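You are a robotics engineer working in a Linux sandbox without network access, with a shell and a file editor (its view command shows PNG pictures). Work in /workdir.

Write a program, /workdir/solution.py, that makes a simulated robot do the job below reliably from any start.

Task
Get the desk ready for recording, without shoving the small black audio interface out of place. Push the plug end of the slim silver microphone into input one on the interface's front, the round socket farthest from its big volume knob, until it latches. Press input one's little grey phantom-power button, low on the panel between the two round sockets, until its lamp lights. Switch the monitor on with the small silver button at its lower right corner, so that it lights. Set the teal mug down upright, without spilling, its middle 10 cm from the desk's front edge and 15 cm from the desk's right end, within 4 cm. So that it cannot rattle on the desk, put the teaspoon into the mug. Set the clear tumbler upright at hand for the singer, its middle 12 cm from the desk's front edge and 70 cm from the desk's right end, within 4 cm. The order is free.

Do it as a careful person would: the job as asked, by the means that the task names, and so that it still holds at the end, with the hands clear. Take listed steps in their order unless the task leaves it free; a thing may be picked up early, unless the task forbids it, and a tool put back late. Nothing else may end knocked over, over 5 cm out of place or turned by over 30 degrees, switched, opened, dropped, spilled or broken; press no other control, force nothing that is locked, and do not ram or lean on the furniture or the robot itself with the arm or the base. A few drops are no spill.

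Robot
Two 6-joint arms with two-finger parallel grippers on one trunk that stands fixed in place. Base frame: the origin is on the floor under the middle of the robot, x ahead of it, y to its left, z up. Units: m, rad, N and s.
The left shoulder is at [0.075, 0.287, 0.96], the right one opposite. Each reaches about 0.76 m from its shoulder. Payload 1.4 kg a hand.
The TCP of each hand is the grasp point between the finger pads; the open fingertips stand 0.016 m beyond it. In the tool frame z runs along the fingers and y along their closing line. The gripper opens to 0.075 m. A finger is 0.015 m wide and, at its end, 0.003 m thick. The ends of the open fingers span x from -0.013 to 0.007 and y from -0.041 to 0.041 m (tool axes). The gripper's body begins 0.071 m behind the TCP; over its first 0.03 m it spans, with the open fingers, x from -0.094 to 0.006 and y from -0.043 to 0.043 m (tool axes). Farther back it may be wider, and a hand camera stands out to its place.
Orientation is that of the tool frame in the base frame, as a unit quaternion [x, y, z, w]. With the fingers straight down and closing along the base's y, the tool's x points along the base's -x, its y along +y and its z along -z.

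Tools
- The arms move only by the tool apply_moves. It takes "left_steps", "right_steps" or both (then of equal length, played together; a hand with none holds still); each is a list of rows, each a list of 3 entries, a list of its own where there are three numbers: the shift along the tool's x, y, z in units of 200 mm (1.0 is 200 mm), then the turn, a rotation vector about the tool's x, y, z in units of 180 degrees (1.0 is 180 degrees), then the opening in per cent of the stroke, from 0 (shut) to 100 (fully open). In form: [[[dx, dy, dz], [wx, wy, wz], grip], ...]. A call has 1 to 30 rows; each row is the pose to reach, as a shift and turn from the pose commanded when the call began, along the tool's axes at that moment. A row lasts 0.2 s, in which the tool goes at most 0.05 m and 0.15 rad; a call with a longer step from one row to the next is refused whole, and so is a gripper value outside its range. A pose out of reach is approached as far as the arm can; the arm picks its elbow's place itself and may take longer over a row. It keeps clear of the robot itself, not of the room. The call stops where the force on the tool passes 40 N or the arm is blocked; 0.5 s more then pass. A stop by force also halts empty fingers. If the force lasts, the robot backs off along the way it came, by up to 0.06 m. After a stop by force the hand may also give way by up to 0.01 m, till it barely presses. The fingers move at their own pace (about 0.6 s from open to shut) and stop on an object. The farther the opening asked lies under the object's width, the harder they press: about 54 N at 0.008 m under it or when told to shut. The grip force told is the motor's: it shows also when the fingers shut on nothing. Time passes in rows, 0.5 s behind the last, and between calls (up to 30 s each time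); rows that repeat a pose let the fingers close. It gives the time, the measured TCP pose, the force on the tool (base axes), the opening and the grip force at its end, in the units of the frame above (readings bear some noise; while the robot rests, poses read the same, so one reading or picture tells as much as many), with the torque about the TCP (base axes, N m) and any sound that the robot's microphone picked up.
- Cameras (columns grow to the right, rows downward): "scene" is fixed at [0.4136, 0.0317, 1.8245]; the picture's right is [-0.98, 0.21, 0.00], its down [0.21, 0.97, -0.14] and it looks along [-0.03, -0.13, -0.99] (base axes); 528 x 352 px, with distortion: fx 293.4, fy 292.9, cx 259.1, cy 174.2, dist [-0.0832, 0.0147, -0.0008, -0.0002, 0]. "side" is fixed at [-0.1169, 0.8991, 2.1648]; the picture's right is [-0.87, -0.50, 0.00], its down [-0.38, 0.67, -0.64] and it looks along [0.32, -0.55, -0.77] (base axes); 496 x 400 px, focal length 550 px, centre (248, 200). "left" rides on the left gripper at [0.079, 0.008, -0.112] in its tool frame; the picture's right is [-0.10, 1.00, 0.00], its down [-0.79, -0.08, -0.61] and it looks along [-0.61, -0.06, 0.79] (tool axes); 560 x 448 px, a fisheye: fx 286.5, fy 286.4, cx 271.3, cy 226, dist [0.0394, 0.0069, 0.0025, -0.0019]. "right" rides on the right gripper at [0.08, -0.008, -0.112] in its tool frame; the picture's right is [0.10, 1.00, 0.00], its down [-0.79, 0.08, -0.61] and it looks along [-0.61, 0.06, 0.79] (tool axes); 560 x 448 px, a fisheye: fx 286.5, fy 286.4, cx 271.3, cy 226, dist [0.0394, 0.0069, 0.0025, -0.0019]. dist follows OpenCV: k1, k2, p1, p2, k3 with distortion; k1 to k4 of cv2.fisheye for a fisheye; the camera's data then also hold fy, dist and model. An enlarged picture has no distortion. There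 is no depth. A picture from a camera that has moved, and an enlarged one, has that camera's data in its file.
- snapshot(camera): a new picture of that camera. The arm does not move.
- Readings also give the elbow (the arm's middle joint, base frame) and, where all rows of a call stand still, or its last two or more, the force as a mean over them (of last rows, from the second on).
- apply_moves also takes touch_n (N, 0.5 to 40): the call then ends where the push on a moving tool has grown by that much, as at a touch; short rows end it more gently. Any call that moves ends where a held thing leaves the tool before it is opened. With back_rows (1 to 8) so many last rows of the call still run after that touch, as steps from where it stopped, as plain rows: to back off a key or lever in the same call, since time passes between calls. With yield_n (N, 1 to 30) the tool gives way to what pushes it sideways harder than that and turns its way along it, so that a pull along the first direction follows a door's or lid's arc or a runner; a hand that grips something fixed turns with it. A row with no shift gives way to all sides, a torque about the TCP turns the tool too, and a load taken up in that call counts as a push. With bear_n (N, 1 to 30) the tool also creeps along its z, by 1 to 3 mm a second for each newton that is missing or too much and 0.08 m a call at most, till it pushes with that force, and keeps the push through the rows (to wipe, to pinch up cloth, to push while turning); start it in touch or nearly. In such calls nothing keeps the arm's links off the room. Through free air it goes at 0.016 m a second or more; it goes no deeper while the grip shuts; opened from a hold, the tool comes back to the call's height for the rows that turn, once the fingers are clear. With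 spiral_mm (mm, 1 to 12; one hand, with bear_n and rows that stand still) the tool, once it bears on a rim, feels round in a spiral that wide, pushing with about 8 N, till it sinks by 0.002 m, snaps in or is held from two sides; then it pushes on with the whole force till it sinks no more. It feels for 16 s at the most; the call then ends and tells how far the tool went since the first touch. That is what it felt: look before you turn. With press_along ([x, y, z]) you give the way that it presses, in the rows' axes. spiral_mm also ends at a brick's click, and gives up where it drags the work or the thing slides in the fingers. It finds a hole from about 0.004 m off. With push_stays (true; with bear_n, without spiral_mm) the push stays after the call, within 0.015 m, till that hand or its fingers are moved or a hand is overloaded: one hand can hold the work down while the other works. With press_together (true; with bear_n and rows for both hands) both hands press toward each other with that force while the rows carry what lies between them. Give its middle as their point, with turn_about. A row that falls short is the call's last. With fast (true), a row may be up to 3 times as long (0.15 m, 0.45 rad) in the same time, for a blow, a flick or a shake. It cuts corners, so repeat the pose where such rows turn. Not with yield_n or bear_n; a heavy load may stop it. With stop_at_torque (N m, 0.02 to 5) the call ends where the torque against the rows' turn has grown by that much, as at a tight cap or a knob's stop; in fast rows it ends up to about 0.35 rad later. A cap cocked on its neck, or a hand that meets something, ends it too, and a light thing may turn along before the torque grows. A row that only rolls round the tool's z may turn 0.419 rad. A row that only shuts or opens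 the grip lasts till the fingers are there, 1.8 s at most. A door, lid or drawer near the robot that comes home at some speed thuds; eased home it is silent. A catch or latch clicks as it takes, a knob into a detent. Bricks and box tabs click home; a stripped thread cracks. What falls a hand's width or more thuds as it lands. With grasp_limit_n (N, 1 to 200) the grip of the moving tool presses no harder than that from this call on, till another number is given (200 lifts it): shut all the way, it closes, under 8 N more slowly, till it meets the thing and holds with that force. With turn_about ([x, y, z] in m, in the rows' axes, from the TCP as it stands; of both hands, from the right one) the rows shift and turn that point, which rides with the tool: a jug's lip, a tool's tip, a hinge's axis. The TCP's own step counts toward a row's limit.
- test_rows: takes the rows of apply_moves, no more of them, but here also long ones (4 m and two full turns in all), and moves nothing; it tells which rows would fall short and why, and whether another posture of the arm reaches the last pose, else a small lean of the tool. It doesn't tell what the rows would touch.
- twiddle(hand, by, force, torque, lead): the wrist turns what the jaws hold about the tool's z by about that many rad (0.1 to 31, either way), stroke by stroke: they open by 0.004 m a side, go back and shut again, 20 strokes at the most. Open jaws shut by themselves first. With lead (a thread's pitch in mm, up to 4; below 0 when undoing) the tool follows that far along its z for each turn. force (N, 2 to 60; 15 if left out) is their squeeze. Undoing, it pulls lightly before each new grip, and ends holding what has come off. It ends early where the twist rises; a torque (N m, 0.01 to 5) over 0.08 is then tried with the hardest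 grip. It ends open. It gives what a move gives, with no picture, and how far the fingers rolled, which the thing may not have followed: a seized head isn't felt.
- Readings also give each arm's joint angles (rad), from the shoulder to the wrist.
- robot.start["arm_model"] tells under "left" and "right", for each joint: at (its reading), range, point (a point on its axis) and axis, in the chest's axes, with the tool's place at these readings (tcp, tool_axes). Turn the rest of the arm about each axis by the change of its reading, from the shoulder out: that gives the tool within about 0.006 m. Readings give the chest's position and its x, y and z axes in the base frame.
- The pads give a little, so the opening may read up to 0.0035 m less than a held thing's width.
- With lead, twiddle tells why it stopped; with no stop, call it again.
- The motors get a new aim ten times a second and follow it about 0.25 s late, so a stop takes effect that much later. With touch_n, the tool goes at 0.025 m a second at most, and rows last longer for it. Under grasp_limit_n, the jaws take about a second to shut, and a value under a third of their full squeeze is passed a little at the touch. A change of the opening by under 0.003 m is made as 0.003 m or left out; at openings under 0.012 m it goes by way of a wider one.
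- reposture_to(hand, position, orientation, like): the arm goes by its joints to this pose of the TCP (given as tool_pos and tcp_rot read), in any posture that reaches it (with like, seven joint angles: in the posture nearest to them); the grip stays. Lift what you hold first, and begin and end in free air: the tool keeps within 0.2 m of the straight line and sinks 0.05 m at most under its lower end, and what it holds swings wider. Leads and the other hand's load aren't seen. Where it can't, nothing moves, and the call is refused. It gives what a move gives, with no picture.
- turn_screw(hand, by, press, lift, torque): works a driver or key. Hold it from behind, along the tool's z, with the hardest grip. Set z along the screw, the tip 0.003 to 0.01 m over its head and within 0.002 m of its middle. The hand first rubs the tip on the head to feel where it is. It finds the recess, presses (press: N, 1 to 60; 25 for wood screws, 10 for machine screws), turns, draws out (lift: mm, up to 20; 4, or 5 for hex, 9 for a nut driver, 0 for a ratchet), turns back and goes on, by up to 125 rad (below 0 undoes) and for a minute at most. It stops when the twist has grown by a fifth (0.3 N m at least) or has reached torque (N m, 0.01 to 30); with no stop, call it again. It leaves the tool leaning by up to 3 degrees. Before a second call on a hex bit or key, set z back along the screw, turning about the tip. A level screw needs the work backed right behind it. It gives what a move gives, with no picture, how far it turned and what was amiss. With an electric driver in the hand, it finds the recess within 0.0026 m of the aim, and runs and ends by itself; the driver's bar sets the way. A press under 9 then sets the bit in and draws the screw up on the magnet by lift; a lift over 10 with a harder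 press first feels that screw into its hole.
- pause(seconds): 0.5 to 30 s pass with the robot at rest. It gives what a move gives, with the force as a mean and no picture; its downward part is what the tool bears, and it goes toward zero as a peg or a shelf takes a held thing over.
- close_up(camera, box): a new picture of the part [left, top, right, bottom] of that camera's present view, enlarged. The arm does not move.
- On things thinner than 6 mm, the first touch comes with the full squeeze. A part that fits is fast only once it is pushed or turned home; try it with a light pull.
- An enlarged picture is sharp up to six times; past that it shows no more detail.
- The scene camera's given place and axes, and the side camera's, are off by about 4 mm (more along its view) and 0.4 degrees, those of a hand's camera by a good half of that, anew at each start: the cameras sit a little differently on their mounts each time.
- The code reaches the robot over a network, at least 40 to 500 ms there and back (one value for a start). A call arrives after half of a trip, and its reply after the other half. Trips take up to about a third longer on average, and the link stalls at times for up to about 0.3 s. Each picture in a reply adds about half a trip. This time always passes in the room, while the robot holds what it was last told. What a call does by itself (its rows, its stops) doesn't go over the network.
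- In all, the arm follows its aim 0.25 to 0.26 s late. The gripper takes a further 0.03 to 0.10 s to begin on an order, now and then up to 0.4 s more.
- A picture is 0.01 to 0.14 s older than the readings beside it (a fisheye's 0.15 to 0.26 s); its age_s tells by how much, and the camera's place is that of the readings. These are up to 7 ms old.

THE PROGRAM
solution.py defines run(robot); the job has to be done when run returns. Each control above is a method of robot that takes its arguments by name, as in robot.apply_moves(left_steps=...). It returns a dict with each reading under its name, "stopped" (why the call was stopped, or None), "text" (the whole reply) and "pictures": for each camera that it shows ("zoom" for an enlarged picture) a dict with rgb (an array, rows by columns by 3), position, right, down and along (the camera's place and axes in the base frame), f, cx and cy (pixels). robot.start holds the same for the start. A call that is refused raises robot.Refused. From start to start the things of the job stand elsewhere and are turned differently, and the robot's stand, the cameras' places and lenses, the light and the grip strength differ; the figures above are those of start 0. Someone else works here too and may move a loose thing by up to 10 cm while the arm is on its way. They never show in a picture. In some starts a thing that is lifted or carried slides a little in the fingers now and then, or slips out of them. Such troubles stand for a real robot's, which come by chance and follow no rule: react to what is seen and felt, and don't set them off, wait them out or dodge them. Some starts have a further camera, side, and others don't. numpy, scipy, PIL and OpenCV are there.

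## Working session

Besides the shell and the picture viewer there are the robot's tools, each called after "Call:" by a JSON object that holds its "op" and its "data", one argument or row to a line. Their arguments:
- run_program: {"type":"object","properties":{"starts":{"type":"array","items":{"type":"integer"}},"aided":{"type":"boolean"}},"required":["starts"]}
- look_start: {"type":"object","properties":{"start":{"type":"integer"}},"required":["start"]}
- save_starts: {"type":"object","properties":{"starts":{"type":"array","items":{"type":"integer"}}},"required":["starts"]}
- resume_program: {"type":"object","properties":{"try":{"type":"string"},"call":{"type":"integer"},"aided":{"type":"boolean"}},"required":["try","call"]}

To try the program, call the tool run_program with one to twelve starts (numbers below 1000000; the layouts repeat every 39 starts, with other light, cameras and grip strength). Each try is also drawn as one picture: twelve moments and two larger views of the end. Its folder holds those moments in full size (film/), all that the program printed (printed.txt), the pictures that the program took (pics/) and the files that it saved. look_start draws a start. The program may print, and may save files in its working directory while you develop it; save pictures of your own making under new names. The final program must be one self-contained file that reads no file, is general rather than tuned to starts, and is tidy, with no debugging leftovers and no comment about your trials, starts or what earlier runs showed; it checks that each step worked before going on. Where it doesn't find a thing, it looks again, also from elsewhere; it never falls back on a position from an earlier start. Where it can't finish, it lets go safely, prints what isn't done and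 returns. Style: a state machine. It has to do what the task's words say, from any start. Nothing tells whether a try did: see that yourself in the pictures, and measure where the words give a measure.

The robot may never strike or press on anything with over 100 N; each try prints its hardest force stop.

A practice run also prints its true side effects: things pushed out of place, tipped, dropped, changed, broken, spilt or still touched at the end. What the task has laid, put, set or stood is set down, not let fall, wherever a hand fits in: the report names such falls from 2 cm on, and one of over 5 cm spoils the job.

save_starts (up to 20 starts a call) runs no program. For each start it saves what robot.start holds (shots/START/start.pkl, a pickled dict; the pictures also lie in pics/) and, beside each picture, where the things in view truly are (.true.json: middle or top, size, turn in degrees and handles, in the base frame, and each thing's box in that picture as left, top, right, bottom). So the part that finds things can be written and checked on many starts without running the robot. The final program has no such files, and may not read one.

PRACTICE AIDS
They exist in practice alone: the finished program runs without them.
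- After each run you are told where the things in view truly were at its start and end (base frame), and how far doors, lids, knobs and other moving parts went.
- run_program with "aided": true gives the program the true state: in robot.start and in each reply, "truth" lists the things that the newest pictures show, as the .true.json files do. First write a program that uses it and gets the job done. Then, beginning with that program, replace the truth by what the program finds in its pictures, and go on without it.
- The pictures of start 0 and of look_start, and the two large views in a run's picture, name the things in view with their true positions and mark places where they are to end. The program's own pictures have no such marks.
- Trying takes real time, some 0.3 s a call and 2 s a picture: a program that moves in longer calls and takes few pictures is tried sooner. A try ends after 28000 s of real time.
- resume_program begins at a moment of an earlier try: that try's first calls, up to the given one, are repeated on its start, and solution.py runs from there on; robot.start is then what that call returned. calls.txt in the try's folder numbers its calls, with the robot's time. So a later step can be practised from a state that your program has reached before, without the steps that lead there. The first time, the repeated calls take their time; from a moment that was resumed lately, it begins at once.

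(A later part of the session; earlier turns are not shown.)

Call:
{"op": "run_program", "data": {
  "starts": [92,96,136,100,89,65,66,67,68,69,70,71]
}}

```text
start 92: the program ran to its end; ended at 505 s after 293 calls; force stops 0; side effects: none; picture: runs/046_start92/film.png
truly, at the start (base frame, m): audio interface middle [0.505, -0.007, 0.761], turned -84.0 degrees; mug middle [0.427, -0.205, 0.775], turned -99.0 degrees; desk front top [0.335, 0.3, 0.728], turned -90.0 degrees; teaspoon middle [0.242, -0.021, 0.735], turned 99.0 degrees; tumbler middle [0.435, 0.401, 0.774], turned 162.0 degrees; input one gain knob middle [0.43, 0.053, 0.78], turned to 0.0 degrees (shut 0.0, open 270.0); condenser microphone middle [0.282, 0.25, 0.738], turned -90.0 degrees; input two gain knob middle [0.434, 0.01, 0.781], turned to 0.0 degrees (shut 0.0, open 270.0); monitor mix knob middle [0.437, -0.009, 0.78], turned to 135.0 degrees (shut 0.0, open 270.0); memory card middle [0.496, 0.232, 0.729], turned -78.0 degrees; main volume knob middle [0.442, -0.079, 0.776], turned to 45.0 degrees (shut 0.0, open 270.0); headphone volume knob middle [0.447, -0.108, 0.783], turned to 0.0 degrees (shut 0.0, open 270.0); enter key middle [0.534, 0.29, 0.736], slid to -0.0 (shut 0.0, open 0.002); headphone plug middle [0.452, -0.108, 0.755], turned -84.0 degrees; keypad point key middle [0.534, 0.308, 0.736], slid to -0.0 (shut 0.0, open 0.002); keypad equals key middle [0.553, 0.291, 0.738], slid to -0.0 (shut 0.0, open 0.002)
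truly, at the end (base frame, m): audio interface middle [0.5, -0.005, 0.763], turned -85.0 degrees; mug middle [0.3, -0.225, 0.775], turned -101.0 degrees; desk front top [0.335, 0.3, 0.728], turned -90.0 degrees; teaspoon middle [0.311, -0.205, 0.792], turned -158.0 degrees; tumbler middle [0.317, 0.322, 0.774], turned 168.0 degrees; wireless mouse middle [0.34, 0.72, 0.752], turned -90.0 degrees
truly, parts that move: input one gain knob turns from 0 (shut) to 270 (open) degrees: 0 at the start, 0 to 0 on the way, 0 at the end; input two gain knob turns from 0 (shut) to 270 (open) degrees: 0 at the start, 0 to 0 on the way, 0 at the end; monitor mix knob turns from 0 (shut) to 270 (open) degrees: 135 at the start, 135 to 135 on the way, 135 at the end; main volume knob turns from 0 (shut) to 270 (open) degrees: 45 at the start, 45 to 45 on the way, 45 at the end; headphone volume knob turns from 0 (shut) to 270 (open) degrees: 0 at the start, 0 to 0 on the way, 0 at the end; enter key slides from 0 (shut) to 2 (open) mm: -0 at the start, -0 to -0 on the way, -0 at the end; keypad point key slides from 0 (shut) to 2 (open) mm: -0 at the start, -0 to -0 on the way, -0 at the end; keypad equals key slides from 0 (shut) to 2 (open) mm: -0 at the start, -0 to -0 on the way, -0 at the end
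The desk is ready for recording.

start 96: the program ran to its end; ended at 890 s after 557 calls; force stops 0; side effects: phones plug was pushed out of place; picture: runs/046_start96/film.png
truly, at the start (base frame, m): audio interface middle [0.605, -0.007, 0.761], turned -84.0 degrees; mug middle [0.433, -0.293, 0.775], turned -92.0 degrees; desk front top [0.435, 0.3, 0.728], turned -90.0 degrees; teaspoon middle [0.377, -0.151, 0.735], turned 154.0 degrees; tumbler middle [0.524, 0.33, 0.774], turned -156.0 degrees; condenser microphone middle [0.382, 0.25, 0.738], turned -90.0 degrees; input one gain knob middle [0.53, 0.053, 0.78], turned to 0.0 degrees (shut 0.0, open 270.0); input two gain knob middle [0.534, 0.01, 0.781], turned to 0.0 degrees (shut 0.0, open 270.0); monitor mix knob middle [0.537, -0.009, 0.78], turned to 135.0 degrees (shut 0.0, open 270.0); main volume knob middle [0.542, -0.079, 0.776], turned to 45.0 degrees (shut 0.0, open 270.0); headphone volume knob middle [0.547, -0.108, 0.783], turned to 0.0 degrees (shut 0.0, open 270.0); memory card middle [0.596, 0.232, 0.729], turned -78.0 degrees; headphone plug middle [0.552, -0.108, 0.755], turned -84.0 degrees
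truly, at the end (base frame, m): audio interface middle [0.596, -0.014, 0.752], turned -86.0 degrees; mug middle [0.394, -0.225, 0.775], turned -96.0 degrees; desk front top [0.435, 0.3, 0.728], turned -90.0 degrees; teaspoon middle [0.408, -0.205, 0.794], turned 180.0 degrees; tumbler middle [0.423, 0.33, 0.774], turned -155.0 degrees
truly, parts that move: input one gain knob turns from 0 (shut) to 270 (open) degrees: 0 at the start, 0 to 0 on the way, 0 at the end; input two gain knob turns from 0 (shut) to 270 (open) degrees: 0 at the start, 0 to 0 on the way, 0 at the end; monitor mix knob turns from 0 (shut) to 270 (open) degrees: 135 at the start, 135 to 135 on the way, 135 at the end; main volume knob turns from 0 (shut) to 270 (open) degrees: 45 at the start, 45 to 45 on the way, 45 at the end; headphone volume knob turns from 0 (shut) to 270 (open) degrees: 0 at the start, 0 to 0 on the way, 0 at the end; right speaker power switch turns from -11 (shut) to 11 (open) degrees: -11 at the start, -11 to -11 on the way, -11 at the end; metronome weight slides from 0 (shut) to 70 (open) mm: 35 at the start, 35 to 35 on the way, 35 at the end; metronome pendulum turns from 0 (shut) to 32 (open) degrees: 0 at the start, 0 to 0 on the way, 0 at the end
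): the arm was blocked (hand on something outside); the commanded pose is now the measured one
switch_phantom_on: the right arm stopped early: stopped in row 10 (right hand): the arm was blocked (hand on something outside); the commanded pose is now the measured one
switch_phantom_on: the right arm stopped early: stopped in row 10 (right hand): the arm was blocked (hand on something outside); the commanded pose is now the measured one
switch_phantom_on: the right arm stopped early: stopped in row 8 (right hand): the arm was blocked (hand on something outside); the commanded pose is now the measured one
switch_phantom_on: the right arm stopped early: stopped in row 10 (right hand): the arm was blocked (hand on something outside); the commanded pose is now the measured one
switch_phantom_on: the right arm stopped early: stopped in row 10 (right hand): the arm was blocked (hand on something outside); the commanded pose is now the measured one
switch_phantom_on: the right arm stopped early: stopped in row 10 (right hand): the arm was blocked (hand on something outside); the commanded pose is now the measured one
plug_in: the right arm stopped early: stopped in row 10 (right hand): the arm was blocked (hand on something outside); the commanded pose is now the measured one
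plug_in: the right arm stopped early: stopped in row 10 (right hand): the arm was blocked (hand on something outside); the commanded pose is now the measured one
plug_in: the right arm stopped early: stopped in row 10 (right hand): the arm was blocked (hand on something outside); the commanded pose is now the measured one
plug_in: the right arm stopped early: stopped in row 10 (right hand): the arm was blocked (hand on something outside); the commanded pose is now the measured one
plug_in: the right arm stopped early: stopped in row 10 (right hand): the arm was blocked (hand on something outside); the commanded pose is now the measured one
plug_in: the right arm stopped early: stopped in row 10 (right hand): the arm was blocked (hand on something outside); the commanded pose is now the measured one
plug_in: the right arm stopped early: stopped in row 10 (right hand): the arm was blocked (hand on something outside); the commanded pose is now the measured one
plug_in: the right arm stopped early: stopped in row 10 (right hand): the arm was blocked (hand on something outside); the commanded pose is now the measured one
Not done: phantom power is not switched on; the microphone is not plugged in.

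start 136: the program ran to its end; ended at 965 s after 554 calls; force stops 0; side effects: none; picture: runs/046_start136/film.png
truly, at the start (base frame, m): audio interface middle [0.655, -0.057, 0.761], turned -84.0 degrees; mug middle [0.477, -0.313, 0.775], turned 1.0 degrees; desk front top [0.485, 0.25, 0.728], turned -90.0 degrees; teaspoon middle [0.471, -0.093, 0.735], turned -113.0 degrees; tumbler middle [0.594, 0.249, 0.774], turned -151.0 degrees; condenser microphone middle [0.432, 0.2, 0.738], turned -90.0 degrees; input one gain knob middle [0.58, 0.003, 0.78], turned to 0.0 degrees (shut 0.0, open 270.0); input two gain knob middle [0.584, -0.04, 0.781], turned to 0.0 degrees (shut 0.0, open 270.0); monitor mix knob middle [0.587, -0.059, 0.78], turned to 135.0 degrees (shut 0.0, open 270.0)
truly, at the end (base frame, m): audio interface middle [0.646, -0.052, 0.752], turned -89.0 degrees; mug middle [0.46, -0.269, 0.775], turned -3.0 degrees; desk front top [0.485, 0.25, 0.728], turned -90.0 degrees; teaspoon middle [0.457, -0.27, 0.795], turned 178.0 degrees; tumbler middle [0.471, 0.28, 0.774], turned -147.0 degrees
truly, parts that move: input one gain knob turns from 0 (shut) to 270 (open) degrees: 0 at the start, 0 to 0 on the way, 0 at the end; input two gain knob turns from 0 (shut) to 270 (open) degrees: 0 at the start, 0 to 0 on the way, 0 at the end; monitor mix knob turns from 0 (shut) to 270 (open) degrees: 135 at the start, 135 to 135 on the way, 135 at the end; monitor power button slides from 0 (shut) to 2 (open) mm: -0 at the start, -0 to 1.4 on the way, -0 at the end; input one phantom power button slides from 0 (shut) to 2 (open) mm: -0 at the start, -0 to -0 on the way, -0 at the end; main volume knob turns from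 0 (shut) to 270 (open) degrees: 45 at the start, 45 to 45 on the way, 45 at the end; headphone volume knob turns from 0 (shut) to 270 (open) degrees: 0 at the start, 0 to 0 on the way, 0 at the end; right speaker power switch turns from -11 (shut) to 11 (open) degrees: -11 at the start, -11 to -11 on the way, -11 at the end
9 (right hand): the arm was blocked (hand on something outside); the commanded pose is now the measured one
switch_phantom_on: the right arm stopped early: stopped in row 9 (right hand): the arm was blocked (hand on something outside); the commanded pose is now the measured one
switch_phantom_on: the right arm stopped early: stopped in row 8 (right hand): the arm was blocked (hand on something outside); the commanded pose is now the measured one
switch_phantom_on: the right arm stopped early: stopped in row 8 (right hand): the arm was blocked (hand on something outside); the commanded pose is now the measured one
switch_phantom_on: the right arm stopped early: stopped in row 8 (right hand): the arm was blocked (hand on something outside); the commanded pose is now the measured one
switch_phantom_on: the right arm stopped early: stopped in row 8 (right hand): the arm was blocked (hand on something outside); the commanded pose is now the measured one
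switch_phantom_on: the right arm stopped early: stopped in row 8 (right hand): the arm was blocked (hand on something outside); the commanded pose is now the measured one
plug_in: the right arm stopped early: stopped in row 8 (right hand): the arm was blocked (hand on something outside); the commanded pose is now the measured one
plug_in: the right arm stopped early: stopped in row 8 (right hand): the arm was blocked (hand on something outside); the commanded pose is now the measured one
plug_in: the right arm stopped early: stopped in row 8 (right hand): the arm was blocked (hand on something outside); the commanded pose is now the measured one
plug_in: the right arm stopped early: stopped in row 8 (right hand): the arm was blocked (hand on something outside); the commanded pose is now the measured one
plug_in: the right arm stopped early: stopped in row 8 (right hand): the arm was blocked (hand on something outside); the commanded pose is now the measured one
plug_in: the right arm stopped early: stopped in row 8 (right hand): the arm was blocked (hand on something outside); the commanded pose is now the measured one
plug_in: the right arm stopped early: stopped in row 8 (right hand): the arm was blocked (hand on something outside); the commanded pose is now the measured one
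plug_in: the right arm stopped early: stopped in row 8 (right hand): the arm was blocked (hand on something outside); the commanded pose is now the measured one
Not done: phantom power is not switched on; the microphone is not plugged in.

start 100: the program ran to its end; ended at 884 s after 530 calls; force stops 0; side effects: none; picture: runs/046_start100/film.png
truly, at the start (base frame, m): audio interface middle [0.605, -0.007, 0.761], turned -84.0 degrees; mug middle [0.499, -0.276, 0.775], turned 90.0 degrees; desk front top [0.435, 0.3, 0.728], turned -90.0 degrees; teaspoon middle [0.372, -0.058, 0.735], turned -91.0 degrees; tumbler middle [0.47, 0.391, 0.774], turned 17.0 degrees; condenser microphone middle [0.382, 0.25, 0.738], turned -90.0 degrees; input one gain knob middle [0.53, 0.053, 0.78], turned to 0.0 degrees (shut 0.0, open 270.0); main volume knob middle [0.542, -0.079, 0.776], turned to 45.0 degrees (shut 0.0, open 270.0); monitor mix knob middle [0.537, -0.008, 0.78], turned to 135.0 degrees (shut 0.0, open 270.0); input two gain knob middle [0.534, 0.01, 0.781], turned to 0.0 degrees (shut 0.0, open 270.0); headphone plug middle [0.552, -0.108, 0.755], turned -84.0 degrees; memory card middle [0.596, 0.232, 0.729], turned -78.0 degrees
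truly, at the end (base frame, m): audio interface middle [0.596, -0.009, 0.751], turned -87.0 degrees; mug middle [0.396, -0.208, 0.775], turned 95.0 degrees; desk front top [0.435, 0.3, 0.728], turned -90.0 degrees; teaspoon middle [0.413, -0.228, 0.795], turned 173.0 degrees; tumbler middle [0.422, 0.335, 0.774], turned 15.0 degrees
truly, parts that move: input one gain knob turns from 0 (shut) to 270 (open) degrees: 0 at the start, 0 to 0 on the way, 0 at the end; main volume knob turns from 0 (shut) to 270 (open) degrees: 45 at the start, 45 to 45 on the way, 45 at the end; monitor mix knob turns from 0 (shut) to 270 (open) degrees: 135 at the start, 135 to 135 on the way, 135 at the end; input two gain knob turns from 0 (shut) to 270 (open) degrees: 0 at the start, 0 to 0 on the way, 0 at the end; monitor power button slides from 0 (shut) to 2 (open) mm: -0 at the start, -0 to 1.5 on the way, -0 at the end; right speaker power switch turns from -11 (shut) to 11 (open) degrees: -11 at the start, -11 to -11 on the way, -11 at the end; metronome weight slides from 0 (shut) to 70 (open) mm: 35 at the start, 35 to 35 on the way, 35 at the end; metronome pendulum turns from 0 (shut) to 32 (open) degrees: 0 at the start, 0 to 0 on the way, 0 at the end
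d): the arm was blocked (hand on something outside); the commanded pose is now the measured one
switch_phantom_on: the right arm stopped early: stopped in row 8 (right hand): the arm was blocked (hand on something outside); the commanded pose is now the measured one
switch_phantom_on: the right arm stopped early: stopped in row 8 (right hand): the arm was blocked (hand on something outside); the commanded pose is now the measured one
switch_phantom_on: the right arm stopped early: stopped in row 10 (right hand): the arm was blocked (hand on something outside); the commanded pose is now the measured one
switch_phantom_on: the right arm stopped early: stopped in row 10 (right hand): the arm was blocked (hand on something outside); the commanded pose is now the measured one
switch_phantom_on: the right arm stopped early: stopped in row 10 (right hand): the arm was blocked (hand on something outside); the commanded pose is now the measured one
switch_phantom_on: the right arm stopped early: stopped in row 10 (right hand): the arm was blocked (hand on something outside); the commanded pose is now the measured one
plug_in: the right arm stopped early: stopped in row 10 (right hand): the arm was blocked (hand on something outside); the commanded pose is now the measured one
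plug_in: the right arm stopped early: stopped in row 10 (right hand): the arm was blocked (hand on something outside); the commanded pose is now the measured one
plug_in: the right arm stopped early: stopped in row 10 (right hand): the arm was blocked (hand on something outside); the commanded pose is now the measured one
plug_in: the right arm stopped early: stopped in row 10 (right hand): the arm was blocked (hand on something outside); the commanded pose is now the measured one
plug_in: the right arm stopped early: stopped in row 10 (right hand): the arm was blocked (hand on something outside); the commanded pose is now the measured one
plug_in: the right arm stopped early: stopped in row 10 (right hand): the arm was blocked (hand on something outside); the commanded pose is now the measured one
plug_in: the right arm stopped early: stopped in row 10 (right hand): the arm was blocked (hand on something outside); the commanded pose is now the measured one
plug_in: the right arm stopped early: stopped in row 10 (right hand): the arm was blocked (hand on something outside); the commanded pose is now the measured one
Not done: phantom power is not switched on; the microphone is not plugged in.

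start 89: the program ran to its end; ended at 534 s after 307 calls; force stops 0; side effects: none; picture: runs/046_start89/film.png
truly, at the start (base frame, m): audio interface middle [0.655, -0.057, 0.761], turned -84.0 degrees; mug middle [0.424, -0.318, 0.775], turned 165.0 degrees; desk front top [0.485, 0.25, 0.728], turned -90.0 degrees; teaspoon middle [0.413, -0.222, 0.735], turned 11.0 degrees; tumbler middle [0.526, 0.374, 0.774], turned 73.0 degrees; condenser microphone middle [0.432, 0.2, 0.738], turned -90.0 degrees; headphone volume knob middle [0.597, -0.158, 0.783], turned to 0.0 degrees (shut 0.0, open 270.0); main volume knob middle [0.592, -0.129, 0.776], turned to 45.0 degrees (shut 0.0, open 270.0); monitor mix knob middle [0.587, -0.059, 0.78], turned to 135.0 degrees (shut 0.0, open 270.0); input two gain knob middle [0.584, -0.04, 0.781], turned to 0.0 degrees (shut 0.0, open 270.0); headphone plug middle [0.602, -0.158, 0.755], turned -84.0 degrees
truly, at the end (base frame, m): audio interface middle [0.65, -0.055, 0.763], turned -85.0 degrees; mug middle [0.448, -0.265, 0.775], turned 163.0 degrees; desk front top [0.485, 0.25, 0.728], turned -90.0 degrees; teaspoon middle [0.482, -0.271, 0.796], turned 165.0 degrees; tumbler middle [0.471, 0.276, 0.774], turned 71.0 degrees
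truly, parts that move: headphone volume knob turns from 0 (shut) to 270 (open) degrees: 0 at the start, 0 to 0 on the way, 0 at the end; main volume knob turns from 0 (shut) to 270 (open) degrees: 45 at the start, 45 to 45 on the way, 45 at the end; monitor mix knob turns from 0 (shut) to 270 (open) degrees: 135 at the start, 135 to 135 on the way, 135 at the end; input two gain knob turns from 0 (shut) to 270 (open) degrees: 0 at the start, 0 to 0 on the way, 0 at the end; enter key slides from 0 (shut) to 2 (open) mm: -0 at the start, -0 to -0 on the way, -0 at the end; right speaker power switch turns from -11 (shut) to 11 (open) degrees: -11 at the start, -11 to -11 on the way, -11 at the end; metronome weight slides from 0 (shut) to 70 (open) mm: 35 at the start, 35 to 35 on the way, 35 at the end; metronome pendulum turns from 0 (shut) to 32 (open) degrees: 0 at the start, 0 to 0 on the way, 0 at the end
put_spoon_in_mug: the teaspoon is not in the hand
put_spoon_in_mug: the teaspoon is not in the hand
The desk is ready for recording.

start 65: the program ran to its end; ended at 354 s after 235 calls; force stops 0; side effects: none; picture: runs/046_start65/film.png
truly, at the start (base frame, m): audio interface middle [0.605, -0.107, 0.761], turned -84.0 degrees; mug middle [0.446, -0.376, 0.775], turned 169.0 degrees; desk front top [0.435, 0.2, 0.728], turned -90.0 degrees; teaspoon middle [0.361, -0.22, 0.735], turned -113.0 degrees; tumbler middle [0.55, 0.353, 0.774], turned 177.0 degrees; condenser microphone middle [0.382, 0.15, 0.738], turned -90.0 degrees; monitor mix knob middle [0.537, -0.109, 0.78], turned to 135.0 degrees (shut 0.0, open 270.0); input two gain knob middle [0.534, -0.09, 0.781], turned to 0.0 degrees (shut 0.0, open 270.0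); input one gain knob middle [0.53, -0.047, 0.78], turned to 0.0 degrees (shut 0.0, open 270.0); main volume knob middle [0.542, -0.179, 0.776], turned to 45.0 degrees (shut 0.0, open 270.0); headphone volume knob middle [0.547, -0.208, 0.783], turned to 0.0 degrees (shut 0.0, open 270.0); headphone plug middle [0.552, -0.208, 0.755], turned -84.0 degrees; memory card middle [0.596, 0.132, 0.729], turned -78.0 degrees
truly, at the end (base frame, m): audio interface middle [0.6, -0.105, 0.763], turned -85.0 degrees; mug middle [0.39, -0.317, 0.775], turned 170.0 degrees; desk front top [0.435, 0.2, 0.728], turned -90.0 degrees; teaspoon middle [0.421, -0.328, 0.795], turned 172.0 degrees; tumbler middle [0.423, 0.234, 0.774], turned -177.0 degrees
truly, parts that move: monitor mix knob turns from 0 (shut) to 270 (open) degrees: 135 at the start, 135 to 135 on the way, 135 at the end; input two gain knob turns from 0 (shut) to 270 (open) degrees: 0 at the start, 0 to 0 on the way, 0 at the end; input one gain knob turns from 0 (shut) to 270 (open) degrees: 0 at the start, 0 to 0 on the way, 0 at the end; main volume knob turns from 0 (shut) to 270 (open) degrees: 45 at the start, 45 to 45 on the way, 45 at the end; headphone volume knob turns from 0 (shut) to 270 (open) degrees: 0 at the start, 0 to 0 on the way, 0 at the end; right speaker power switch turns from -11 (shut) to 11 (open) degrees: -11 at the start, -11 to -11 on the way, -11 at the end; metronome weight slides from 0 (shut) to 70 (open) mm: 35 at the start, 35 to 35 on the way, 35 at the end; metronome pendulum turns from 0 (shut) to 32 (open) degrees: 0 at the start, 0 to 0 on the way, 0 at the end
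The desk is ready for recording.

start 66: the program ran to its end; ended at 393 s after 239 calls; force stops 0; side effects: none; picture: runs/046_start66/film.png
truly, at the start (base frame, m): audio interface middle [0.555, -0.057, 0.761], turned -84.0 degrees; mug middle [0.419, -0.328, 0.775], turned -145.0 degrees; desk front top [0.385, 0.25, 0.728], turned -90.0 degrees; teaspoon middle [0.314, -0.057, 0.735], turned 164.0 degrees; tumbler middle [0.458, 0.39, 0.774], turned -168.0 degrees; condenser microphone middle [0.332, 0.2, 0.738], turned -90.0 degrees; headphone volume knob middle [0.497, -0.158, 0.783], turned to 0.0 degrees (shut 0.0, open 270.0); main volume knob middle [0.492, -0.129, 0.776], turned to 45.0 degrees (shut 0.0, open 270.0); monitor mix knob middle [0.487, -0.059, 0.78], turned to 135.0 degrees (shut 0.0, open 270.0); input two gain knob middle [0.484, -0.04, 0.781], turned to 0.0 degrees (shut 0.0, open 270.0); headphone plug middle [0.502, -0.158, 0.755], turned -84.0 degrees; input one gain knob middle [0.48, 0.003, 0.78], turned to 0.0 degrees (shut 0.0, open 270.0); memory card middle [0.546, 0.182, 0.729], turned -78.0 degrees; enter key middle [0.584, 0.24, 0.736], slid to -0.0 (shut 0.0, open 0.002); keypad point key middle [0.584, 0.258, 0.736], slid to -0.0 (shut 0.0, open 0.002); keypad zero key middle [0.583, 0.284, 0.736], slid to -0.0 (shut 0.0, open 0.002)
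truly, at the end (base frame, m): audio interface middle [0.55, -0.054, 0.763], turned -85.0 degrees; mug middle [0.342, -0.271, 0.775], turned -147.0 degrees; desk front top [0.385, 0.25, 0.728], turned -90.0 degrees; teaspoon middle [0.366, -0.269, 0.793], turned 171.0 degrees; tumbler middle [0.372, 0.281, 0.774], turned -170.0 degrees; wireless mouse middle [0.39, 0.67, 0.752], turned -90.0 degrees
truly, parts that move: headphone volume knob turns from 0 (shut) to 270 (open) degrees: 0 at the start, 0 to 0 on the way, 0 at the end; main volume knob turns from 0 (shut) to 270 (open) degrees: 45 at the start, 45 to 45 on the way, 45 at the end; monitor mix knob turns from 0 (shut) to 270 (open) degrees: 135 at the start, 135 to 135 on the way, 135 at the end; input two gain knob turns from 0 (shut) to 270 (open) degrees: 0 at the start, 0 to 0 on the way, 0 at the end; input one gain knob turns from 0 (shut) to 270 (open) degrees: 0 at the start, 0 to 0 on the way, 0 at the end; enter key slides from 0 (shut) to 2 (open) mm: -0 at the start, -0 to -0 on the way, -0 at the end; keypad point key slides from 0 (shut) to 2 (open) mm: -0 at the start, -0 to -0 on the way, -0 at the end; keypad zero key slides from 0 (shut) to 2 (open) mm: -0 at the start, -0 to -0 on the way, -0 at the end
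The desk is ready for recording.

start 67: the program ran to its end; ended at 412 s after 232 calls; force stops 0; side effects: none; picture: runs/046_start67/film.png
truly, at the start (base frame, m): audio interface middle [0.609, -0.061, 0.761], turned -79.0 degrees; mug middle [0.511, -0.31, 0.775], turned -53.0 degrees; desk front top [0.435, 0.25, 0.728], turned -90.0 degrees; teaspoon middle [0.351, -0.207, 0.735], turned -66.0 degrees; tumbler middle [0.545, 0.291, 0.774], turned 93.0 degrees; condenser microphone middle [0.382, 0.2, 0.738], turned -90.0 degrees; monitor mix knob middle [0.541, -0.069, 0.779], turned to 135.0 degrees (shut 0.0, open 270.0); input two gain knob middle [0.537, -0.051, 0.78], turned to 0.0 degrees (shut 0.0, open 270.0); main volume knob middle [0.553, -0.139, 0.776], turned to 45.0 degrees (shut 0.0, open 270.0); headphone volume knob middle [0.56, -0.167, 0.783], turned to 0.0 degrees (shut 0.0, open 270.0); input one gain knob middle [0.528, -0.008, 0.779], turned to 0.0 degrees (shut 0.0, open 270.0); headphone plug middle [0.565, -0.167, 0.755], turned -79.0 degrees
truly, at the end (base frame, m): audio interface middle [0.604, -0.059, 0.763], turned -80.0 degrees; mug middle [0.411, -0.275, 0.775], turned -53.0 degrees; desk front top [0.435, 0.25, 0.728], turned -90.0 degrees; teaspoon middle [0.419, -0.262, 0.797], turned -179.0 degrees; tumbler middle [0.416, 0.282, 0.774], turned 95.0 degrees
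truly, parts that move: monitor mix knob turns from 0 (shut) to 270 (open) degrees: 135 at the start, 135 to 135 on the way, 135 at the end; input two gain knob turns from 0 (shut) to 270 (open) degrees: 0 at the start, 0 to 0 on the way, 0 at the end; main volume knob turns from 0 (shut) to 270 (open) degrees: 45 at the start, 45 to 45 on the way, 45 at the end; headphone volume knob turns from 0 (shut) to 270 (open) degrees: 0 at the start, 0 to 0 on the way, 0 at the end; input one gain knob turns from 0 (shut) to 270 (open) degrees: 0 at the start, 0 to 0 on the way, 0 at the end; right speaker power switch turns from -11 (shut) to 11 (open) degrees: -11 at the start, -11 to -11 on the way, -11 at the end; metronome weight slides from 0 (shut) to 70 (open) mm: 35 at the start, 35 to 35 on the way, 35 at the end; metronome pendulum turns from 0 (shut) to 32 (open) degrees: 0 at the start, 0 to 0 on the way, 0 at the end
The desk is ready for recording.

start 68: the program ran to its end; ended at 372 s after 250 calls; force stops 0; side effects: none; picture: runs/046_start68/film.png
truly, at the start (base frame, m): audio interface middle [0.559, -0.111, 0.761], turned -79.0 degrees; mug middle [0.466, -0.353, 0.775], turned -44.0 degrees; desk front top [0.385, 0.2, 0.728], turned -90.0 degrees; teaspoon middle [0.336, -0.322, 0.735], turned 111.0 degrees; tumbler middle [0.466, 0.274, 0.774], turned -20.0 degrees; condenser microphone middle [0.332, 0.15, 0.738], turned -90.0 degrees; monitor mix knob middle [0.491, -0.119, 0.779], turned to 135.0 degrees (shut 0.0, open 270.0); input two gain knob middle [0.487, -0.101, 0.78], turned to 0.0 degrees (shut 0.0, open 270.0); main volume knob middle [0.502, -0.189, 0.776], turned to 45.0 degrees (shut 0.0, open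 270.0); input one gain knob middle [0.478, -0.058, 0.779], turned to 0.0 degrees (shut 0.0, open 270.0); headphone volume knob middle [0.51, -0.217, 0.783], turned to 0.0 degrees (shut 0.0, open 270.0); headphone plug middle [0.515, -0.217, 0.755], turned -79.0 degrees; memory card middle [0.546, 0.132, 0.729], turned -78.0 degrees; right speaker power switch middle [0.72, -0.183, 1.109], turned to -11.0 degrees (shut -11.0, open 11.0); enter key middle [0.584, 0.19, 0.736], slid to -0.0 (shut 0.0, open 0.002); keypad point key middle [0.584, 0.208, 0.736], slid to -0.0 (shut 0.0, open 0.002)
truly, at the end (base frame, m): audio interface middle [0.554, -0.11, 0.763], turned -80.0 degrees; mug middle [0.357, -0.323, 0.775], turned -49.0 degrees; desk front top [0.385, 0.2, 0.728], turned -90.0 degrees; teaspoon middle [0.354, -0.31, 0.792], turned 169.0 degrees; tumbler middle [0.362, 0.234, 0.774], turned -19.0 degrees
truly, parts that move: monitor mix knob turns from 0 (shut) to 270 (open) degrees: 135 at the start, 135 to 135 on the way, 135 at the end; input two gain knob turns from 0 (shut) to 270 (open) degrees: 0 at the start, 0 to 0 on the way, 0 at the end; main volume knob turns from 0 (shut) to 270 (open) degrees: 45 at the start, 45 to 45 on the way, 45 at the end; input one gain knob turns from 0 (shut) to 270 (open) degrees: 0 at the start, 0 to 0 on the way, 0 at the end; headphone volume knob turns from 0 (shut) to 270 (open) degrees: 0 at the start, 0 to 0 on the way, 0 at the end; right speaker power switch turns from -11 (shut) to 11 (open) degrees: -11 at the start, -11 to -11 on the way, -11 at the end; enter key slides from 0 (shut) to 2 (open) mm: -0 at the start, -0 to -0 on the way, -0 at the end; keypad point key slides from 0 (shut) to 2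 (open) mm: -0 at the start, -0 to -0 on the way, -0 at the end
set_tumbler: the tumbler is not in sight
The desk is ready for recording.

start 69: the program ran to its end; ended at 447 s after 277 calls; force stops 0; side effects: none; picture: runs/046_start69/film.png
truly, at the start (base frame, m): audio interface middle [0.555, -0.007, 0.761], turned -84.0 degrees; mug middle [0.449, -0.194, 0.775], turned -37.0 degrees; desk front top [0.385, 0.3, 0.728], turned -90.0 degrees; teaspoon middle [0.348, -0.033, 0.735], turned -120.0 degrees; tumbler middle [0.429, 0.323, 0.774], turned 171.0 degrees; condenser microphone middle [0.332, 0.25, 0.738], turned -90.0 degrees; headphone volume knob middle [0.497, -0.108, 0.783], turned to 0.0 degrees (shut 0.0, open 270.0); main volume knob middle [0.492, -0.079, 0.776], turned to 45.0 degrees (shut 0.0, open 270.0); monitor mix knob middle [0.487, -0.009, 0.78], turned to 135.0 degrees (shut 0.0, open 270.0); input two gain knob middle [0.484, 0.01, 0.781], turned to 0.0 degrees (shut 0.0, open 270.0); headphone plug middle [0.502, -0.108, 0.755], turned -84.0 degrees; memory card middle [0.546, 0.232, 0.729], turned -78.0 degrees; enter key middle [0.584, 0.29, 0.736], slid to -0.0 (shut 0.0, open 0.002); keypad point key middle [0.584, 0.308, 0.736], slid to -0.0 (shut 0.0, open 0.002); keypad equals key middle [0.603, 0.291, 0.738], slid to -0.0 (shut 0.0, open 0.002); keypad zero key middle [0.583, 0.334, 0.736], slid to -0.0 (shut 0.0, open 0.002)
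truly, at the end (base frame, m): audio interface middle [0.55, -0.004, 0.763], turned -85.0 degrees; mug middle [0.362, -0.218, 0.775], turned -34.0 degrees; desk front top [0.385, 0.3, 0.728], turned -90.0 degrees; teaspoon middle [0.36, -0.202, 0.795], turned -161.0 degrees; tumbler middle [0.373, 0.337, 0.774], turned 171.0 degrees
truly, parts that move: headphone volume knob turns from 0 (shut) to 270 (open) degrees: 0 at the start, 0 to 0 on the way, 0 at the end; main volume knob turns from 0 (shut) to 270 (open) degrees: 45 at the start, 45 to 45 on the way, 45 at the end; monitor mix knob turns from 0 (shut) to 270 (open) degrees: 135 at the start, 135 to 135 on the way, 135 at the end; input two gain knob turns from 0 (shut) to 270 (open) degrees: 0 at the start, 0 to 0 on the way, 0 at the end; enter key slides from 0 (shut) to 2 (open) mm: -0 at the start, -0 to -0 on the way, -0 at the end; keypad point key slides from 0 (shut) to 2 (open) mm: -0 at the start, -0 to -0 on the way, -0 at the end; keypad equals key slides from 0 (shut) to 2 (open) mm: -0 at the start, -0 to -0 on the way, -0 at the end; keypad zero key slides from 0 (shut) to 2 (open) mm: -0 at the start, -0 to -0 on the way, -0 at the end
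The desk is ready for recording.

start 70: the program ran to its end; ended at 361 s after 243 calls; force stops 0; side effects: none; picture: runs/046_start70/film.png
truly, at the start (base frame, m): audio interface middle [0.559, -0.111, 0.761], turned -79.0 degrees; mug middle [0.477, -0.275, 0.775], turned 7.0 degrees; desk front top [0.385, 0.2, 0.728], turned -90.0 degrees; teaspoon middle [0.36, -0.08, 0.735], turned 154.0 degrees; tumbler middle [0.429, 0.315, 0.774], turned -150.0 degrees; condenser microphone middle [0.332, 0.15, 0.738], turned -90.0 degrees; input one gain knob middle [0.478, -0.058, 0.779], turned to 0.0 degrees (shut 0.0, open 270.0); input two gain knob middle [0.487, -0.101, 0.78], turned to 0.0 degrees (shut 0.0, open 270.0); monitor mix knob middle [0.491, -0.119, 0.779], turned to 135.0 degrees (shut 0.0, open 270.0); memory card middle [0.546, 0.132, 0.729], turned -78.0 degrees; headphone volume knob middle [0.51, -0.217, 0.783], turned to 0.0 degrees (shut 0.0, open 270.0); headphone plug middle [0.515, -0.217, 0.755], turned -79.0 degrees; main volume knob middle [0.502, -0.189, 0.776], turned to 45.0 degrees (shut 0.0, open 270.0); enter key middle [0.584, 0.19, 0.736], slid to -0.0 (shut 0.0, open 0.002); keypad point key middle [0.584, 0.208, 0.736], slid to -0.0 (shut 0.0, open 0.002)
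truly, at the end (base frame, m): audio interface middle [0.554, -0.109, 0.763], turned -79.0 degrees; mug middle [0.372, -0.309, 0.775], turned 5.0 degrees; desk front top [0.385, 0.2, 0.728], turned -90.0 degrees; teaspoon middle [0.379, -0.305, 0.801], turned -158.0 degrees; tumbler middle [0.368, 0.228, 0.774], turned -145.0 degrees
truly, parts that move: input one gain knob turns from 0 (shut) to 270 (open) degrees: 0 at the start, 0 to 0 on the way, 0 at the end; input two gain knob turns from 0 (shut) to 270 (open) degrees: 0 at the start, 0 to 0 on the way, 0 at the end; monitor mix knob turns from 0 (shut) to 270 (open) degrees: 135 at the start, 135 to 135 on the way, 135 at the end; headphone volume knob turns from 0 (shut) to 270 (open) degrees: 0 at the start, 0 to 0 on the way, 0 at the end; main volume knob turns from 0 (shut) to 270 (open) degrees: 45 at the start, 45 to 45 on the way, 45 at the end; enter key slides from 0 (shut) to 2 (open) mm: -0 at the start, -0 to -0 on the way, -0 at the end; keypad point key slides from 0 (shut) to 2 (open) mm: -0 at the start, -0 to -0 on the way, -0 at the end; monitor power button slides from 0 (shut) to 2 (open) mm: -0 at the start, -0 to 1.5 on the way, -0 at the end
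put_spoon_in_mug: the right arm stopped early: out of reach
The desk is ready for recording.

start 71: the program ran to its end; ended at 468 s after 296 calls; force stops 0; side effects: none; picture: runs/046_start71/film.png
truly, at the start (base frame, m): audio interface middle [0.505, -0.057, 0.761], turned -84.0 degrees; mug middle [0.389, -0.31, 0.775], turned -79.0 degrees; desk front top [0.335, 0.25, 0.728], turned -90.0 degrees; teaspoon middle [0.319, -0.005, 0.735], turned 62.0 degrees; tumbler middle [0.385, 0.347, 0.774], turned -154.0 degrees; headphone volume knob middle [0.447, -0.158, 0.783], turned to 0.0 degrees (shut 0.0, open 270.0); main volume knob middle [0.442, -0.129, 0.776], turned to 45.0 degrees (shut 0.0, open 270.0); monitor mix knob middle [0.437, -0.059, 0.78], turned to 135.0 degrees (shut 0.0, open 270.0); condenser microphone middle [0.282, 0.2, 0.738], turned -90.0 degrees; input two gain knob middle [0.434, -0.04, 0.781], turned to 0.0 degrees (shut 0.0, open 270.0); headphone plug middle [0.452, -0.158, 0.755], turned -84.0 degrees; input one gain knob middle [0.43, 0.003, 0.78], turned to 0.0 degrees (shut 0.0, open 270.0); memory card middle [0.496, 0.182, 0.729], turned -78.0 degrees; enter key middle [0.534, 0.24, 0.736], slid to -0.0 (shut 0.0, open 0.002); right speaker power switch middle [0.67, -0.133, 1.109], turned to -11.0 degrees (shut -11.0, open 11.0); keypad point key middle [0.534, 0.258, 0.736], slid to -0.0 (shut 0.0, open 0.002)
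truly, at the end (base frame, m): audio interface middle [0.5, -0.055, 0.762], turned -85.0 degrees; mug middle [0.301, -0.276, 0.775], turned -81.0 degrees; desk front top [0.335, 0.25, 0.728], turned -90.0 degrees; teaspoon middle [0.314, -0.26, 0.796], turned -175.0 degrees; tumbler middle [0.322, 0.284, 0.774], turned -158.0 degrees; wireless mouse middle [0.34, 0.67, 0.752], turned -90.0 degrees; mouse pad middle [0.34, 0.67, 0.729], turned -90.0 degrees; right mouse button middle [0.369, 0.654, 0.762], slid to -0.0 (shut 0.0, open 0.001); scroll wheel middle [0.37, 0.67, 0.76], turned to 0.0 degrees (shut 0.0, open 360.0); left mouse button middle [0.369, 0.686, 0.762], slid to -0.0 (shut 0.0, open 0.001)
truly, parts that move: headphone volume knob turns from 0 (shut) to 270 (open) degrees: 0 at the start, 0 to 0 on the way, 0 at the end; main volume knob turns from 0 (shut) to 270 (open) degrees: 45 at the start, 45 to 45 on the way, 45 at the end; monitor mix knob turns from 0 (shut) to 270 (open) degrees: 135 at the start, 135 to 135 on the way, 135 at the end; input two gain knob turns from 0 (shut) to 270 (open) degrees: 0 at the start, 0 to 0 on the way, 0 at the end; input one gain knob turns from 0 (shut) to 270 (open) degrees: 0 at the start, 0 to 0 on the way, 0 at the end; enter key slides from 0 (shut) to 2 (open) mm: -0 at the start, -0 to -0 on the way, -0 at the end; right speaker power switch turns from -11 (shut) to 11 (open) degrees: -11 at the start, -11 to -11 on the way, -11 at the end; keypad point key slides from 0 (shut) to 2 (open) mm: -0 at the start, -0 to -0 on the way, -0 at the end
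put_spoon_in_mug: the teaspoon is not in sight
The desk is ready for recording.
```

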